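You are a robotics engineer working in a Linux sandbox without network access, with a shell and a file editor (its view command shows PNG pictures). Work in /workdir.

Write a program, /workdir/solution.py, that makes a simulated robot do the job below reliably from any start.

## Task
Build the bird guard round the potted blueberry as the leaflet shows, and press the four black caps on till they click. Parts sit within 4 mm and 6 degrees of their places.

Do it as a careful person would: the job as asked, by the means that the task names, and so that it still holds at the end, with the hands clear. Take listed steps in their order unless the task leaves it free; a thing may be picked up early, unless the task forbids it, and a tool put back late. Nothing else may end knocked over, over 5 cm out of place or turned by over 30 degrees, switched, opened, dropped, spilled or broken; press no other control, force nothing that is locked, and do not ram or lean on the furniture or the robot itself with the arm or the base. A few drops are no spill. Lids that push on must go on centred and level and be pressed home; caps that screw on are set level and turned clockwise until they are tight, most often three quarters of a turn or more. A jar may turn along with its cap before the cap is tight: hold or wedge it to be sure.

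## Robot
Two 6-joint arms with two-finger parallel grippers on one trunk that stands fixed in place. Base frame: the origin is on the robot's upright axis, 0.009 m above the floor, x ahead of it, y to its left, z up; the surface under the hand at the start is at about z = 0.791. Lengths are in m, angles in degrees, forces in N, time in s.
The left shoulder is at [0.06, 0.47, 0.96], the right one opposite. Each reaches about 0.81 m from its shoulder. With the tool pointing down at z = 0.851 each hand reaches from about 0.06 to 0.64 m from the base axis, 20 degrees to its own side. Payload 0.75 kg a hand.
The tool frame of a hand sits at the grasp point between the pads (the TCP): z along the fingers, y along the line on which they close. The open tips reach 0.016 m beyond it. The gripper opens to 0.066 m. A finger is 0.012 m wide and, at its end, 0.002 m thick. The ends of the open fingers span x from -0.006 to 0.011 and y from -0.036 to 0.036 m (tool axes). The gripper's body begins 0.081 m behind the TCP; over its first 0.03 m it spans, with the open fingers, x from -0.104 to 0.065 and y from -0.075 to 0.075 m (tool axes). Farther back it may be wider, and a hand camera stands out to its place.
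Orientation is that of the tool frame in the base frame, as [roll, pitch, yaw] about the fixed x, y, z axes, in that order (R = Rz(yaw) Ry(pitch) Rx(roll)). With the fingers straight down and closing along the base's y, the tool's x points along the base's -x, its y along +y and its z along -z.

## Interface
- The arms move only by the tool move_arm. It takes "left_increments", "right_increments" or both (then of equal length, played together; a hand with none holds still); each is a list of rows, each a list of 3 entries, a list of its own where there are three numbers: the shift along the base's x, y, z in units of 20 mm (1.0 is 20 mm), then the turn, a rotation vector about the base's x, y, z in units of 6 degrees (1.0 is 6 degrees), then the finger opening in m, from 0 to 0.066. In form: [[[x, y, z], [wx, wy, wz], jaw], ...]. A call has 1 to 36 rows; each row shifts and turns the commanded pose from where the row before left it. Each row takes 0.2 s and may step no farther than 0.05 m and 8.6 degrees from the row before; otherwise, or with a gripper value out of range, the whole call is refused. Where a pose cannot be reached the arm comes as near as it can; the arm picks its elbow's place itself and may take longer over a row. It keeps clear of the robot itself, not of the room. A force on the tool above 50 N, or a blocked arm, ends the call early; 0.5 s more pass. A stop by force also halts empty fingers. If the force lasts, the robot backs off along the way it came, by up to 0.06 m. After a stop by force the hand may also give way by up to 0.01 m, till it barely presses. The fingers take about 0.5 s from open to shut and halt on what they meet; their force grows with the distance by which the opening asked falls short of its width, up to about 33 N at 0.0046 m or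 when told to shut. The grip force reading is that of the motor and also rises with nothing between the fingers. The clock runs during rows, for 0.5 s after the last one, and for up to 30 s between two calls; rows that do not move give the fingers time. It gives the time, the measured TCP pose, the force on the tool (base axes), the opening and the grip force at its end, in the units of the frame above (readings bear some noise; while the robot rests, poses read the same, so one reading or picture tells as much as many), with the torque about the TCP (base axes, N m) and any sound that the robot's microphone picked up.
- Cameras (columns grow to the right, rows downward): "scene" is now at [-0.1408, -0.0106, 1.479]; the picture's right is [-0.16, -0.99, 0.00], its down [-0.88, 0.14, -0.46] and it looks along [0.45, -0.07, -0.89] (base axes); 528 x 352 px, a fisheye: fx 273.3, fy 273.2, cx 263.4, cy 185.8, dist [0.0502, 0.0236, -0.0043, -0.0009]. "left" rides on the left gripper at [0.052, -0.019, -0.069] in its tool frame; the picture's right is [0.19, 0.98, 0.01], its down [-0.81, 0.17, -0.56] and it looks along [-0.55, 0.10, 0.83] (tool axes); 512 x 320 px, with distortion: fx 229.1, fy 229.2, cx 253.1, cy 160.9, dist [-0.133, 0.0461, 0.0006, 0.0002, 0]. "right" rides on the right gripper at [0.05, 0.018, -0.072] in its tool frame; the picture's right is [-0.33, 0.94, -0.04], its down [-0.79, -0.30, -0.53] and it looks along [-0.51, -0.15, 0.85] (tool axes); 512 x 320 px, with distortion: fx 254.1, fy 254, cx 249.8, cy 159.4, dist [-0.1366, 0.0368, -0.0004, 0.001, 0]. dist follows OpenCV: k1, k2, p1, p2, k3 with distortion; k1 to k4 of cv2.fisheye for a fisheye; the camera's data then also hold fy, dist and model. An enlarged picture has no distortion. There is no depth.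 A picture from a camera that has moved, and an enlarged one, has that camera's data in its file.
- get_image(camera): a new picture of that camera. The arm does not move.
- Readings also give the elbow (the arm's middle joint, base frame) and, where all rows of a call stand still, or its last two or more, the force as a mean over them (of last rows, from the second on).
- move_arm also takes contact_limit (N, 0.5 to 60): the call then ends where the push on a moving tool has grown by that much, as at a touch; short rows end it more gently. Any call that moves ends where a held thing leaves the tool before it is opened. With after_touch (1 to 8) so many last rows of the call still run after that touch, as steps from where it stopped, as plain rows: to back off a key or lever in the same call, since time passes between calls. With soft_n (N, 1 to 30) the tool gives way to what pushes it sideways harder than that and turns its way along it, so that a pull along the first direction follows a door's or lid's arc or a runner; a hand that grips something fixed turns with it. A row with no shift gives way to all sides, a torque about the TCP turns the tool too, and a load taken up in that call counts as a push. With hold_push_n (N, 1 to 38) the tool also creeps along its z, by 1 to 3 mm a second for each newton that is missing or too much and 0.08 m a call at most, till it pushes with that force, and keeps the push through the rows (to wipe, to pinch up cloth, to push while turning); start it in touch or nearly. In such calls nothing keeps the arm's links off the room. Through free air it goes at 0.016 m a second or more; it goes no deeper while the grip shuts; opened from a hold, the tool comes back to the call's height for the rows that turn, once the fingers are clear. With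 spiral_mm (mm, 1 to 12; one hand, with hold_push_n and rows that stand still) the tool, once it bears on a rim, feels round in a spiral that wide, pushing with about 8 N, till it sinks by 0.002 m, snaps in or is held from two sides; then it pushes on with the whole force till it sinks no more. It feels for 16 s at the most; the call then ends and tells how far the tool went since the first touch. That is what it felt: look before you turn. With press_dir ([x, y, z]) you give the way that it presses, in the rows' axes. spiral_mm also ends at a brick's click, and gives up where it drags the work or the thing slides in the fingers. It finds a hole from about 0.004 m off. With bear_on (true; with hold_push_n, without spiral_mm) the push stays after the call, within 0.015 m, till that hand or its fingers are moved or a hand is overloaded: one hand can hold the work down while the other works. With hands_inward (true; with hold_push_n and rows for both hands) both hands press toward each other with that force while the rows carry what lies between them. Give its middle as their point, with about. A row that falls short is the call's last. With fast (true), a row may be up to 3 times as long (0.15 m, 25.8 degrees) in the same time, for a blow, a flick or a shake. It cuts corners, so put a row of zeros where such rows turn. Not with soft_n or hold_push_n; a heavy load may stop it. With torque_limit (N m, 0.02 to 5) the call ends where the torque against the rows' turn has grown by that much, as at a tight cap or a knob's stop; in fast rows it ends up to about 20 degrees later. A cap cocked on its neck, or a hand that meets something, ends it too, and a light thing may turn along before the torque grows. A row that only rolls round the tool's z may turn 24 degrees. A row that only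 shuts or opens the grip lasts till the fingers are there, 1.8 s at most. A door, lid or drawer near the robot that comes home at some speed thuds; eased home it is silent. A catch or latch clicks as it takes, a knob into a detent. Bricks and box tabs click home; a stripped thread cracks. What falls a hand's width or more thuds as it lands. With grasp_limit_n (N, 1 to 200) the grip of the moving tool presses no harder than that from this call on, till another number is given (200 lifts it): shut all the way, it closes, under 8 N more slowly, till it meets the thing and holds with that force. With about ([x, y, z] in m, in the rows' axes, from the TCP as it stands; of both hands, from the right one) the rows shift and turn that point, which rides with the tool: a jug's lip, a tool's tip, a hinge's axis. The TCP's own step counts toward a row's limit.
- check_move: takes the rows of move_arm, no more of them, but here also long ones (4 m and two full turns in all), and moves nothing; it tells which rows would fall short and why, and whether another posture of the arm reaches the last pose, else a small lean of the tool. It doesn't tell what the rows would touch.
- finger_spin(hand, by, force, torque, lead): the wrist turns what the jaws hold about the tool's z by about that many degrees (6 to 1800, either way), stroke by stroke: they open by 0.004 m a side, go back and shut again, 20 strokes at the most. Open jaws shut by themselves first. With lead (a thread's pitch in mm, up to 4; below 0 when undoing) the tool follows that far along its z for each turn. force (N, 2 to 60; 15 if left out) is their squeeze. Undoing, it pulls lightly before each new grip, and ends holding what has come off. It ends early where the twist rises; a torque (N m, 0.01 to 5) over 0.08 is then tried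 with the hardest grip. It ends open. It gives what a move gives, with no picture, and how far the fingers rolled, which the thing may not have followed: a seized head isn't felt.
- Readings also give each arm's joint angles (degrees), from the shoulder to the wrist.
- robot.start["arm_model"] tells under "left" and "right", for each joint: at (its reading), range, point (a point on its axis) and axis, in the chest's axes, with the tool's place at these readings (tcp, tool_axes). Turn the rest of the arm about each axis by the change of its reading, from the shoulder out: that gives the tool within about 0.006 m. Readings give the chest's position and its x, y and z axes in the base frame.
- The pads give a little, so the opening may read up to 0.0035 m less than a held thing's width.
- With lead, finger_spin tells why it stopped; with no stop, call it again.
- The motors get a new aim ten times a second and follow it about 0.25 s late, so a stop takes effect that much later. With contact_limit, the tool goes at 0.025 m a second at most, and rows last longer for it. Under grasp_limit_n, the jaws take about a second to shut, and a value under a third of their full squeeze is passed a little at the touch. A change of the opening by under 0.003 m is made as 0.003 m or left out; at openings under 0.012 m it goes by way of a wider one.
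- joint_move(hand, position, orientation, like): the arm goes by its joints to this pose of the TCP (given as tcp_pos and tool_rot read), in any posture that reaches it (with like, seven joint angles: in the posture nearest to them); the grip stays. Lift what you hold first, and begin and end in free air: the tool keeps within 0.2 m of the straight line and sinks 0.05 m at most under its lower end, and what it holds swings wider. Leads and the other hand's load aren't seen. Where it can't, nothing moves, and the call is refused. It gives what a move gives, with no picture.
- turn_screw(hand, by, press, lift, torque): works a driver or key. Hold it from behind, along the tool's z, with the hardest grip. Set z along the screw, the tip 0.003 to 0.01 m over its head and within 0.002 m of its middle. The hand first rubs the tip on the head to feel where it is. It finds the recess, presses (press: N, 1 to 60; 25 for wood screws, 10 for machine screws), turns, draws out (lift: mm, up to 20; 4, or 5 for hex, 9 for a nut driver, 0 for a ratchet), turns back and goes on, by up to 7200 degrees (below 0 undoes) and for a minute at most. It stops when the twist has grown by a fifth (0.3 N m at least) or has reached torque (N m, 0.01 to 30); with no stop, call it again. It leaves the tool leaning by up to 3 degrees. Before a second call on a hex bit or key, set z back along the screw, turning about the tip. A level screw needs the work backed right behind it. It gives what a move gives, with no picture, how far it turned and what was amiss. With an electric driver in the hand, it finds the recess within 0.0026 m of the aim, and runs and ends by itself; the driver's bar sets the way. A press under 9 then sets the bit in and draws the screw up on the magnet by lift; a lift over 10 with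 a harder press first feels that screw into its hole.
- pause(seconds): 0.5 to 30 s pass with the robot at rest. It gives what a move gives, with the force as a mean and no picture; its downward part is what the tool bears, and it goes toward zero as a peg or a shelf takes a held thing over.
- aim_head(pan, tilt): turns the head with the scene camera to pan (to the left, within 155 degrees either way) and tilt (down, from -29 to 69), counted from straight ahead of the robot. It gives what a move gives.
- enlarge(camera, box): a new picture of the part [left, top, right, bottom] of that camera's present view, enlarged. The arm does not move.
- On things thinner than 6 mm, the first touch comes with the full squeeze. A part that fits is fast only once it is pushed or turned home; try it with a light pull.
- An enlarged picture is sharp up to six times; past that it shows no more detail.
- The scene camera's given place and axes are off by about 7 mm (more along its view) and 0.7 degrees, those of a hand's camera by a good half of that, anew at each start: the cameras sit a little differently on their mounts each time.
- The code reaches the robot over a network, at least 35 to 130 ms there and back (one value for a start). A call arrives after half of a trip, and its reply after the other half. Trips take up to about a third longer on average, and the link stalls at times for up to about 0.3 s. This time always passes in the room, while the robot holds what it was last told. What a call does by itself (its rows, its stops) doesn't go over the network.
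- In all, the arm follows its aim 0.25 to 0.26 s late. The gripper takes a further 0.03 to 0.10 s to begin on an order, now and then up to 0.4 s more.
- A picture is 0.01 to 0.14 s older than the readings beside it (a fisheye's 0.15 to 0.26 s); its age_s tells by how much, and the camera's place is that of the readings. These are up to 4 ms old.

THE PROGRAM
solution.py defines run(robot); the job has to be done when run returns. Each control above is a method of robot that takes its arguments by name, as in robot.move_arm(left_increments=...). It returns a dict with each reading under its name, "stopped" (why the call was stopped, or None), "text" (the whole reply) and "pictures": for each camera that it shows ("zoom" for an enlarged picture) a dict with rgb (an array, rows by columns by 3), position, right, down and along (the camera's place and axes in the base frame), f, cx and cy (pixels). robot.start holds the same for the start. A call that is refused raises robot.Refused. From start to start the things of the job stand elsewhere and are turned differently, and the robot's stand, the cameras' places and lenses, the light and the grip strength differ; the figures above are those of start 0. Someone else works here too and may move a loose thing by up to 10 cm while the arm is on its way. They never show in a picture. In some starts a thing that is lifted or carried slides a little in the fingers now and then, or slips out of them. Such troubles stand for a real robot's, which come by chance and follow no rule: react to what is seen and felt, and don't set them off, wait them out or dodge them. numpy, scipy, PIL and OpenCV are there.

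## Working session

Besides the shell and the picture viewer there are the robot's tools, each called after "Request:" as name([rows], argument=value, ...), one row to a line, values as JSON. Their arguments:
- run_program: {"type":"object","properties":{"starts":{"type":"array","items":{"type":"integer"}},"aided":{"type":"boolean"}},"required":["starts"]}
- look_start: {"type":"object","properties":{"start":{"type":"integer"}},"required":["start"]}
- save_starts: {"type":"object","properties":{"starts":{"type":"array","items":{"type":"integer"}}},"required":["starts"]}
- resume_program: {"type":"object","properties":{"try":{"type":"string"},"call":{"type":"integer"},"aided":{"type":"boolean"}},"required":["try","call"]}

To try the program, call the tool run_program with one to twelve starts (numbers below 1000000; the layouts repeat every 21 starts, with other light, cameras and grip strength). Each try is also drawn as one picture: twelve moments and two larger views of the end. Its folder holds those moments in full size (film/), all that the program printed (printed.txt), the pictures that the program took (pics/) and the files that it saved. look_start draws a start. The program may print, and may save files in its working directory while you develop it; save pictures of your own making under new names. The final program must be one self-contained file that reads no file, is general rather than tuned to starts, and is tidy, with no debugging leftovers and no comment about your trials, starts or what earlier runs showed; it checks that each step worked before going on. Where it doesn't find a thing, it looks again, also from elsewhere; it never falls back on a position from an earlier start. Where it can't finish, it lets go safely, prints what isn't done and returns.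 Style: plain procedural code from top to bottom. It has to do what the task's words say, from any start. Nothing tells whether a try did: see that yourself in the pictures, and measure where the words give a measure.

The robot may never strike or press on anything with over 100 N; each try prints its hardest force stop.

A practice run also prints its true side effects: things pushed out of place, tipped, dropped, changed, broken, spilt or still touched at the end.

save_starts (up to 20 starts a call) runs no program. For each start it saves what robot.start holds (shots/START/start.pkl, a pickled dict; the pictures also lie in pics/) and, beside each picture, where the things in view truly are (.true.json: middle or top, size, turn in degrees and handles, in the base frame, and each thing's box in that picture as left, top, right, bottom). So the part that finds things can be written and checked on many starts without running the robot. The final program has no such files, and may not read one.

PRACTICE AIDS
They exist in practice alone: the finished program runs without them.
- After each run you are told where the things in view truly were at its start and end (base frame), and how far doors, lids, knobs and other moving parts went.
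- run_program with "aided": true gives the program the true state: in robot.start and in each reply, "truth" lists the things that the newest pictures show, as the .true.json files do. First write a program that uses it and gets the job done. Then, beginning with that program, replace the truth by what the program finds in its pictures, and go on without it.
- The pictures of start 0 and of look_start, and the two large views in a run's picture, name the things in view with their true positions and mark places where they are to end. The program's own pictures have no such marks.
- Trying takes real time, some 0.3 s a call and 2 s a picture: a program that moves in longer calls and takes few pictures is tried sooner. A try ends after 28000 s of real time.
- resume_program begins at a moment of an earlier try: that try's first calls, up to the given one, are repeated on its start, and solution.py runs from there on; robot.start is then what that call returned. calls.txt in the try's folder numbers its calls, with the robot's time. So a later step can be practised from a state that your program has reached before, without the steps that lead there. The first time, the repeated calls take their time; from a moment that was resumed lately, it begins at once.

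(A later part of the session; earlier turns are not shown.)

Request:
run_program(starts=[0], aided=true)

```text
start 0: the program ran to its end; ended at 3 s after 7 calls; force stops 0; side effects: none; picture: runs/003_start0/film.png
truly, at the start (base frame, m): grooved post middle [0.589, 0.303, 0.899], turned 94.0 degrees; mesh panel middle [0.604, 0.187, 0.874], turned -86.0 degrees; grooved post middle [0.519, 0.298, 0.899], turned 94.0 degrees; mesh panel middle [0.555, 0.183, 0.874], turned -86.0 degrees; grooved post middle [0.448, 0.293, 0.899], turned 94.0 degrees; mesh panel middle [0.506, 0.18, 0.874], turned -86.0 degrees; grooved post middle [0.377, 0.288, 0.899], turned 94.0 degrees; mesh panel middle [0.439, 0.162, 0.874], turned -73.0 degrees; little saucer middle [0.41, -0.162, 0.812], turned -86.0 degrees; potted blueberry middle [0.416, -0.27, 0.879], turned -86.0 degrees; mesh roof middle [0.568, -0.259, 0.82], turned -86.0 degrees; bird scarer middle [0.578, -0.135, 0.84], turned -86.0 degrees; post cap middle [0.392, 0.055, 0.815], turned -99.0 degrees; post cap middle [0.33, 0.321, 0.803], turned -54.0 degrees; post cap middle [0.401, 0.377, 0.803], turned -105.0 degrees; post cap middle [0.313, 0.161, 0.803], turned -124.0 degrees
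truly, at the end (base frame, m): grooved post middle [0.589, 0.303, 0.899], turned 94.0 degrees; mesh panel middle [0.604, 0.187, 0.874], turned -86.0 degrees; grooved post middle [0.519, 0.298, 0.899], turned 94.0 degrees; mesh panel middle [0.555, 0.183, 0.874], turned -86.0 degrees; grooved post middle [0.448, 0.293, 0.899], turned 94.0 degrees; mesh panel middle [0.506, 0.18, 0.874], turned -86.0 degrees; grooved post middle [0.377, 0.288, 0.899], turned 94.0 degrees; mesh panel middle [0.439, 0.162, 0.874], turned -73.0 degrees; little saucer middle [0.41, -0.162, 0.812], turned -86.0 degrees; potted blueberry middle [0.416, -0.27, 0.879], turned -86.0 degrees; mesh roof middle [0.568, -0.259, 0.82], turned -86.0 degrees; bird scarer middle [0.578, -0.135, 0.84], turned -86.0 degrees; post cap middle [0.392, 0.055, 0.815], turned -99.0 degrees; post cap middle [0.33, 0.321, 0.803], turned -54.0 degrees; post cap middle [0.401, 0.377, 0.803], turned -105.0 degrees; post cap middle [0.313, 0.161, 0.803], turned -124.0 degrees
t': array([-0.0016, -1.    ,  0.    ]), 'down': array([-0.67  ,  0.0011, -0.7424]), 'along': array([ 0.7424, -0.0012, -0.67  ]), 'f': 1297.6, 'cx': -175.0, 'cy': 241.8, 'age_s': 0.214, 'rgb': (528, 528, 3)}
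[{'name': 'grooved post', 'centre': [0.589, 0.303, 0.899], 'size': [0.023, 0.023, 0.191], 'yaw': 94.0, 'tilt': 0, 'foot_top_z': [0.803, 0.994]}, {'name': 'mesh panel', 'centre': [0.604, 0.187, 0.874], 'size': [0.129, 0.004, 0.142], 'yaw': -86.0, 'tilt': 2, 'foot_top_z': [0.803, 0.945]}, {'name': 'grooved post', 'centre': [0.519, 0.298, 0.899], 'size': [0.023, 0.023, 0.191], 'yaw': 94.0, 'tilt': 0, 'foot_top_z': [0.803, 0.994]}, {'name': 'mesh panel', 'centre': [0.555, 0.183, 0.874], 'size': [0.129, 0.004, 0.142], 'yaw': -86.0, 'tilt': 2, 'foot_top_z': [0.803, 0.945]}, {'name': 'grooved post', 'centre': [0.448, 0.293, 0.899], 'size': [0.023, 0.023, 0.191], 'yaw': 94.0, 'tilt': 0, 'foot_top_z': [0.803, 0.994]}, {'name': 'mesh panel', 'centre': [0.506, 0.18, 0.874], 'size': [0.129, 0.004, 0.142], 'yaw': -86.0, 'tilt': 2, 'foot_top_z': [0.803, 0.945]}, {'name': 'grooved post', 'centre': [0.377, 0.288, 0.899], 'size': [0.023, 0.023, 0.191], 'yaw': 94.0, 'tilt': 0, 'foot_top_z': [0.803, 0.994]}, {'name': 'mesh panel', 'centre': [0.439, 0.162, 0.874], 'size': [0.129, 0.004, 0.142], 'yaw': -73.0, 'tilt': 3, 'foot_top_z': [0.803, 0.945]}, {'name': 'little saucer', 'centre': [0.41, -0.162, 0.812], 'size': [0.069, 0.067, 0.018], 'yaw': -86.0, 'tilt': 0, 'foot_top_z': [0.803, 0.821]}, {'name': 'potted blueberry', 'centre': [0.416, -0.27, 0.879], 'size': [0.064, 0.067, 0.151], 'yaw': -86.0, 'tilt': 0, 'foot_top_z': [0.803, 0.954]}, {'name': 'mesh roof', 'centre': [0.568, -0.259, 0.82], 'size': [0.17, 0.17, 0.032], 'yaw': -86.0, 'tilt': 0, 'foot_top_z': [0.803, 0.836]}, {'name': 'bird scarer', 'centre': [0.578, -0.135, 0.84], 'size': [0.051, 0.051, 0.074], 'yaw': -86.0, 'tilt': 0, 'foot_top_z': [0.803, 0.877]}, {'name': 'post cap', 'centre': [0.392, 0.055, 0.815], 'size': [0.026, 0.026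, 0.032], 'yaw': -99.0, 'tilt': 84, 'foot_top_z': [0.799, 0.832]}, {'name': 'post cap', 'centre': [0.33, 0.321, 0.803], 'size': [0.026, 0.026, 0.032], 'yaw': -54.0, 'tilt': 84, 'foot_top_z': [0.786, 0.82]}, {'name': 'post cap', 'centre': [0.401, 0.377, 0.803], 'size': [0.026, 0.026, 0.032], 'yaw': -105.0, 'tilt': 84, 'foot_top_z': [0.786, 0.82]}, {'name': 'post cap', 'centre': [0.313, 0.161, 0.803], 'size': [0.026, 0.026, 0.032], 'yaw': -124.0, 'tilt': 84, 'foot_top_z': [0.786, 0.82]}]
```

```bash
cd /workdir && ls runs/003_start0 runs/003_start0/pics runs/003_start0/film; cut -c1-600 runs/003_start0/printed.txt; cat runs/003_start0/calls.txt | cut -c1-200
```

```text
runs/003_start0:
calls.txt
film
film.png
pics
printed.txt
solution.py

runs/003_start0/film:
00_0s.png
01_0s.png
02_0s.png
03_3s.png
04_3s.png
05_3s.png
06_3s.png
07_3s.png
08_3s.png
09_3s.png
10_3s.png
11_3s.png

runs/003_start0/pics:
000_left.json
000_left.png
000_right.json
000_right.png
000_scene.json
000_scene.png
003_scene.json
003_scene.png
004_zoom.json
004_zoom.png
005_zoom.json
005_zoom.png
006_zoom.json
006_zoom.png
007_zoom.json
007_zoom.png
[{'name': 'grooved post', 'centre': [0.589, 0.303, 0.899], 'size': [0.023, 0.023, 0.191], 'yaw': 94.0, 'tilt': 0, 'foot_top_z': [0.803, 0.994]}, {'name': 'mesh panel', 'centre': [0.604, 0.187, 0.874], 'size': [0.129, 0.004, 0.142], 'yaw': -86.0, 'tilt': 2, 'foot_top_z': [0.803, 0.945]}, {'name': 'grooved post', 'centre': [0.519, 0.298, 0.899], 'size': [0.023, 0.023, 0.191], 'yaw': 94.0, 'tilt': 0, 'foot_top_z': [0.803, 0.994]}, {'name': 'mesh panel', 'centre': [0.555, 0.183, 0.874], 'size': [0.129, 0.004, 0.142], 'yaw': -86.0, 'tilt': 2, 'foot_top_z': [0.803, 0.945]}, {'name': 'grooved post', 
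t: 1.4
left_tcp_pos: [0.2654, 0.7699, 1.1508]
left_tool_rot: [-178.9, -0.9, -179.8]
left_wrist_force: [-6.0, -7.8, -7.4]
left_moment: [0.2, -0.13, 0.03]
left_gripper_width: 0.066
left_gripper_force: 0.0
left_joint angles: [-55.5, 4.8, 0.0, 66.4, -0.2, 110.2, -55.4]
left_elbow: [0.1081, 0.5401, 1.2538]
right_tcp_pos: [0.2829, -0.0589, 1.1404]
right_tool_rot: [-179.3, -0.3, -179.6]
right_wrist_force: [-5.3, -10.4, -6.2]
right_moment: [0.21, -0.06, 0.07]
right_gripper_width: 0.066
right_gripper_force: 0.0
right_joint angles: [61.5, 36.7, 0.0, 17.7, 0.0, 126.5, 61.1]
right_elbow: [0.168, -0.271, 1.1649]
right hand out of reach, approached as far as the arm can: row 4 (row 4: joint 5 at its end (1 is at the shoulder); short by 0.012 m and 0.0 degrees)
left joints allow a turn about the tool's z of: [120.0, -230.0]
right joints allow a turn about the tool's z of: [110.0, -230.0]
chest position: [-0.0001, 0.0, 0.96]
chest axes: [[1.0, 0.0, 0.0], [0.0, 1.0, 0.0], [0.0, 0.0, 1.0]]
head pan, tilt: [-9.1, 62.8]
dict_keys(['stopped', 'text', 't', 'left_tcp_pos', 'left_tool_rot', 'left_wrist_force', 'left_moment', 'left_gripper_width', 'left_gripper_force', 'left_joint angles', 'left_elbow', 'right_tcp_pos', 'right_tool_rot', 'right_wrist_force', 'right_moment', 'right_gripper_width', 'right_gripper_force', 'right_joint angles', 'right_elbow', 'right hand out of reach, approached as far as the arm can', "left joints allow a turn about the tool's z of", "right joints allow a turn about the tool's z of", 'chest position', 'chest axes', 'head pan, tilt', 'truth', 'pictures'])
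dict_keys([])
t: 2.7
left_tcp_pos: [0.2654, 0.77, 1.1509]
left_tool_rot: [-178.9, -0.9, -179.8]
left_wrist_force: [-5.4, -8.0, -8.9]
left_moment: [0.26, -0.16, 0.0]
left_gripper_width: 0.066
left_gripper_force: 0.1
left_joint angles: [-55.5, 4.9, 0.0, 66.3, -0.2, 110.2, -55.4]
left_elbow: [0.1081, 0.5401, 1.2538]
right_tcp_pos: [0.2838, -0.0568, 1.1358]
right_tool_rot: [-179.0, -0.5, -179.6]
right_wrist_force: [4.9, 9.8, 5.7]
right_moment: [-0.21, 0.18, 0.03]
right_gripper_width: 0.066
right_gripper_force: 0.2
right_joint angles: [61.5, 36.7, 0.0, 18.6, 0.0, 125.8, 61.1]
right_elbow: [0.168, -0.2701, 1.1652]
chest position: [-0.0001, 0.0, 0.96]
chest axes: [[1.0, 0.0, 0.0], [0.0, 1.0, 0.0], [0.0, 0.0, 1.0]]
head pan, tilt: [-0.1, 42.1]
dict_keys([])
taken
3.36 times; it has an f, cx and cy of its own
{'position': array([-1.1740e-01, -1.0000e-04,  1.5077e+00]), 'right': array([-0.0016, -1.    ,  0.    ]), 'down': array([-0.67  ,  0.0011, -0.7424]), 'along': array([ 0.7424, -0.0012, -0.67  ]), 'f': 918.1, 'cx': 11.6, 'cy': 485.3, 'age_s': 0.21, 'rgb': (528, 528, 3)}
5.86 times; it has an f, cx and cy of its own
{'position': array([-1.1740e-01, -1.0000e-04,  1.5077e+00]), 'right': array([-0.0016, -1.    ,  0.    ]), 'down': array([-0.67  ,  0.0011, -0.7424]), 'along': array([ 0.7424, -0.0012, -0.67  ]), 'f': 1602.6, 'cx': 79.1, 'cy': 302.0, 'age_s': 0.233, 'rgb': (528, 528, 3)}
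4.50 times; it has an f, cx and cy of its own
{'position': array([-1.1740e-01, -1.0000e-04,  1.5077e+00]), 'right': array([-0.0016, -1.    ,  0.    ]), 'down': array([-0.67  ,  0.0011, -0.7424]), 'along': array([ 0.7424, -0.0012, -0.67  ]), 'f': 1231.0, 'cx': 543.0, 'cy': 292.0, 'age_s': 0.214, 'rgb': (528, 528, 3)}
4.75 times; it has an f, cx and cy of its own
{'position': array([-1.1740e-01, -1.0000e-04,  1.5077e+00]), 'right': array([-0.0016, -1.    ,  0.    ]), 'down': array([-0.67  ,  0.0011, -0.7424]), 'along': array([ 0.7424, -0.0012, -0.67  ]), 'f': 1297.6, 'cx': -175.0, 'cy': 241.8, 'age_s': 0.214, 'rgb': (528, 528, 3)}
[{'name': 'grooved post', 'centre': [0.589, 0.303, 0.899], 'size': [0.023, 0.023, 0.191], 'yaw': 94.0, 'tilt': 0, 'foot_top_z': [0.803, 0.994]}, {'name': 'mesh panel', 'centre': [0.604, 0.187, 0.874], 'size': [0.129, 0.004, 0.142], 'yaw': -86.0, 'tilt': 2, 'foot_top_z': [0.803, 0.945]}, {'name': 'grooved post', 'centre': [0.519, 0.298, 0.899], 'size': [0.023, 0.023, 0.191], 'yaw': 94.0, 'tilt': 0, 'foot_top_z': [0.803, 0.994]}, {'name': 'mesh panel', 'centre': [0.555, 0.183, 0.874], 'size': [0.129, 0.004, 0.142], 'yaw': -86.0, 'tilt': 2, 'foot_top_z': [0.803, 0.945]}, {'name': 'grooved post', 
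1 1.4 s move_arm
2 2.7 s aim_head
3 2.8 s get_image
4 2.8 s enlarge
5 2.9 s enlarge
6 3.0 s enlarge
7 3.1 s enlarge
```

View /workdir/runs/003_start0/film.png

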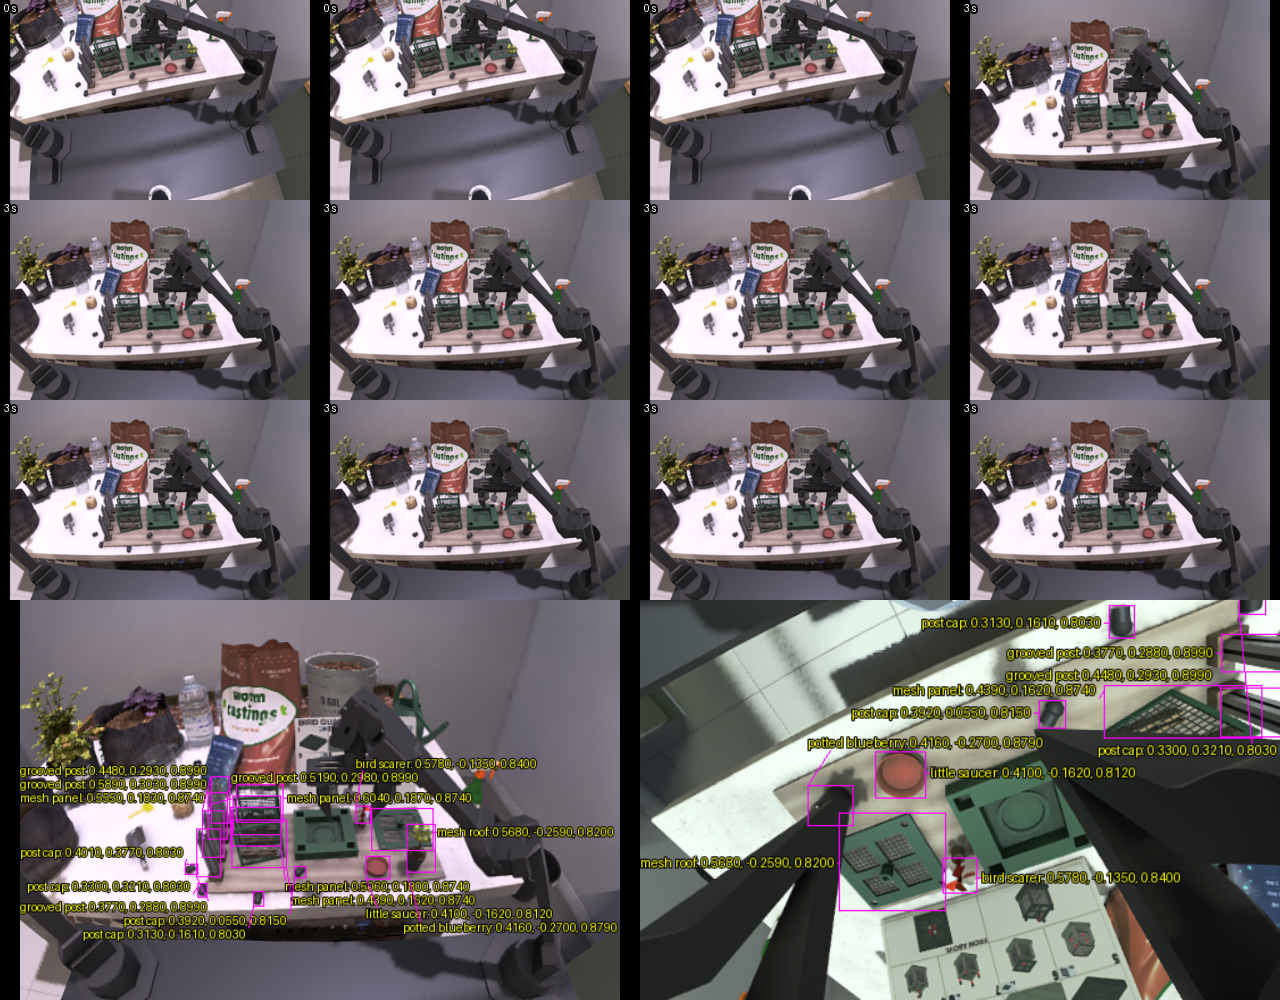

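```bash
cd /workdir && cat > solution.py <<'EOF'
import numpy as np, pickle
def run(robot):
    s=robot.start
    L=np.array(s['left_tcp_pos']);R=np.array(s['right_tcp_pos'])
    dl=np.array([0.3,0.62,1.1])-L; dr=np.array([0.3,-0.55,1.1])-R
    n=20
    r=robot.move_arm(left_increments=[[list(dl/n/.02),[0,0,0],0.066]]*n,right_increments=[[list(dr/n/.02),[0,0,0],0.066]]*n)
    print(r['text']); 
    r=robot.aim_head(pan=0,tilt=42)
    r=robot.get_image(camera='scene')
    for box in ([235,80,355,200],[240,90,300,150],[290,90,350,150],[240,130,300,190],[290,130,350,190],[235,175,305,245],[150,140,250,240],[290,170,370,250],[135,200,225,290]):
        r=robot.enlarge(camera='scene',box=box)
        print(r['text'])
EOF
```

```text
(no output)
```

Request:
run_program(starts=[0], aided=true)

```text
start 0: the program ran to its end; ended at 7 s after 12 calls; force stops 0; side effects: none; picture: runs/004_start0/film.png
truly, at the start (base frame, m): grooved post middle [0.589, 0.303, 0.899], turned 94.0 degrees; mesh panel middle [0.604, 0.187, 0.874], turned -86.0 degrees; grooved post middle [0.519, 0.298, 0.899], turned 94.0 degrees; mesh panel middle [0.555, 0.183, 0.874], turned -86.0 degrees; grooved post middle [0.448, 0.293, 0.899], turned 94.0 degrees; mesh panel middle [0.506, 0.18, 0.874], turned -86.0 degrees; grooved post middle [0.377, 0.288, 0.899], turned 94.0 degrees; mesh panel middle [0.439, 0.162, 0.874], turned -73.0 degrees; little saucer middle [0.41, -0.162, 0.812], turned -86.0 degrees; potted blueberry middle [0.416, -0.27, 0.879], turned -86.0 degrees; mesh roof middle [0.568, -0.259, 0.82], turned -86.0 degrees; bird scarer middle [0.578, -0.135, 0.84], turned -86.0 degrees; post cap middle [0.392, 0.055, 0.815], turned -99.0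 degrees; post cap middle [0.33, 0.321, 0.803], turned -54.0 degrees; post cap middle [0.401, 0.377, 0.803], turned -105.0 degrees; post cap middle [0.313, 0.161, 0.803], turned -124.0 degrees
truly, at the end (base frame, m): grooved post middle [0.589, 0.303, 0.899], turned 94.0 degrees; mesh panel middle [0.604, 0.187, 0.874], turned -86.0 degrees; grooved post middle [0.519, 0.298, 0.899], turned 94.0 degrees; mesh panel middle [0.555, 0.183, 0.874], turned -86.0 degrees; grooved post middle [0.448, 0.293, 0.899], turned 94.0 degrees; mesh panel middle [0.506, 0.18, 0.874], turned -86.0 degrees; grooved post middle [0.377, 0.288, 0.899], turned 94.0 degrees; mesh panel middle [0.439, 0.162, 0.874], turned -73.0 degrees; little saucer middle [0.41, -0.162, 0.812], turned -86.0 degrees; potted blueberry middle [0.416, -0.27, 0.879], turned -86.0 degrees; mesh roof middle [0.568, -0.259, 0.82], turned -86.0 degrees; bird scarer middle [0.578, -0.135, 0.84], turned -86.0 degrees; post cap middle [0.392, 0.055, 0.815], turned -99.0 degrees; post cap middle [0.33, 0.321, 0.803], turned -54.0 degrees; post cap middle [0.401, 0.377, 0.803], turned -105.0 degrees; post cap middle [0.313, 0.161, 0.803], turned -124.0 degrees
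t: 4.6
left_tcp_pos: [0.3025, 0.6231, 1.0999]
left_tool_rot: [-179.2, -1.3, -179.8]
left_wrist_force: [7.5, 6.5, 4.0]
left_moment: [0.22, -0.19, 0.01]
left_gripper_width: 0.066
left_gripper_force: 0.0
left_joint angles: [-32.3, -12.3, 0.0, 95.8, 0.0, 98.1, -32.1]
left_elbow: [0.0551, 0.4671, 1.2658]
right_tcp_pos: [0.2984, -0.5494, 1.104]
right_tool_rot: [179.6, -0.6, -179.7]
right_wrist_force: [-6.3, 2.2, -6.8]
right_moment: [-0.02, -0.29, 0.0]
right_gripper_width: 0.066
right_gripper_force: 0.0
right_joint angles: [-18.5, -19.4, 0.0, 101.5, 0.2, 98.6, -18.8]
right_elbow: [0.019, -0.456, 1.2629]
left joints allow a turn about the tool's z of: [140.0, -200.0]
right joints allow a turn about the tool's z of: [190.0, -150.0]
chest position: [-0.0001, 0.0, 0.96]
chest axes: [[1.0, 0.0, 0.0], [0.0, 1.0, 0.0], [0.0, 0.0, 1.0]]
head pan, tilt: [-9.1, 62.8]
4.10 times; it has an f, cx and cy of its own
7.21 times; it has an f, cx and cy of its own
7.21 times; it has an f, cx and cy of its own
7.21 times; it has an f, cx and cy of its own
7.21 times; it has an f, cx and cy of its own
7.21 times; it has an f, cx and cy of its own
4.93 times; it has an f, cx and cy of its own
6.10 times; it has an f, cx and cy of its own
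5.06 times; it has an f, cx and cy of its own
```

```bash
cd /workdir && ls runs/004_start0/pics && cat > mont.py <<'EOF'
#!/usr/bin/env python3
import sys,cv2,numpy as np,os
out=sys.argv[1]; cols=int(sys.argv[2]); sc=float(sys.argv[3]); fs=sys.argv[4:]
ims=[]
for f in fs:
    im=cv2.imread(f)
    if sc!=1: im=cv2.resize(im,None,fx=sc,fy=sc,interpolation=cv2.INTER_AREA if sc<1 else cv2.INTER_CUBIC)
    cv2.putText(im,os.path.basename(f)[:-4],(3,14),0,0.45,(0,255,255),1); ims.append(im)
H=max(i.shape[0] for i in ims);W=max(i.shape[1] for i in ims)
rows=[]
for r in range(0,len(ims),cols):
    h=max(i.shape[0] for i in ims[r:r+cols]); row=np.zeros((h,W*cols,3),np.uint8)
    for k,i in enumerate(ims[r:r+cols]): row[:i.shape[0],k*W:k*W+i.shape[1]]=i
    rows.append(row)
cv2.imwrite(out,np.vstack(rows))
EOF
chmod +x mont.py; P=runs/004_start0/pics; ./mont.py v/a.png 2 1.4 $P/00[5-8]_zoom.png;  ./mont.py v/b.png 2 1.4 $P/009_zoom.png $P/01*_zoom.png
```

```text
000_left.json
000_left.png
000_right.json
000_right.png
000_scene.json
000_scene.png
004_scene.json
004_scene.png
005_zoom.json
005_zoom.png
006_zoom.json
006_zoom.png
007_zoom.json
007_zoom.png
008_zoom.json
008_zoom.png
009_zoom.json
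009_zoom.png
010_zoom.json
010_zoom.png
011_zoom.json
011_zoom.png
012_zoom.json
012_zoom.png
013_zoom.json
013_zoom.png
```

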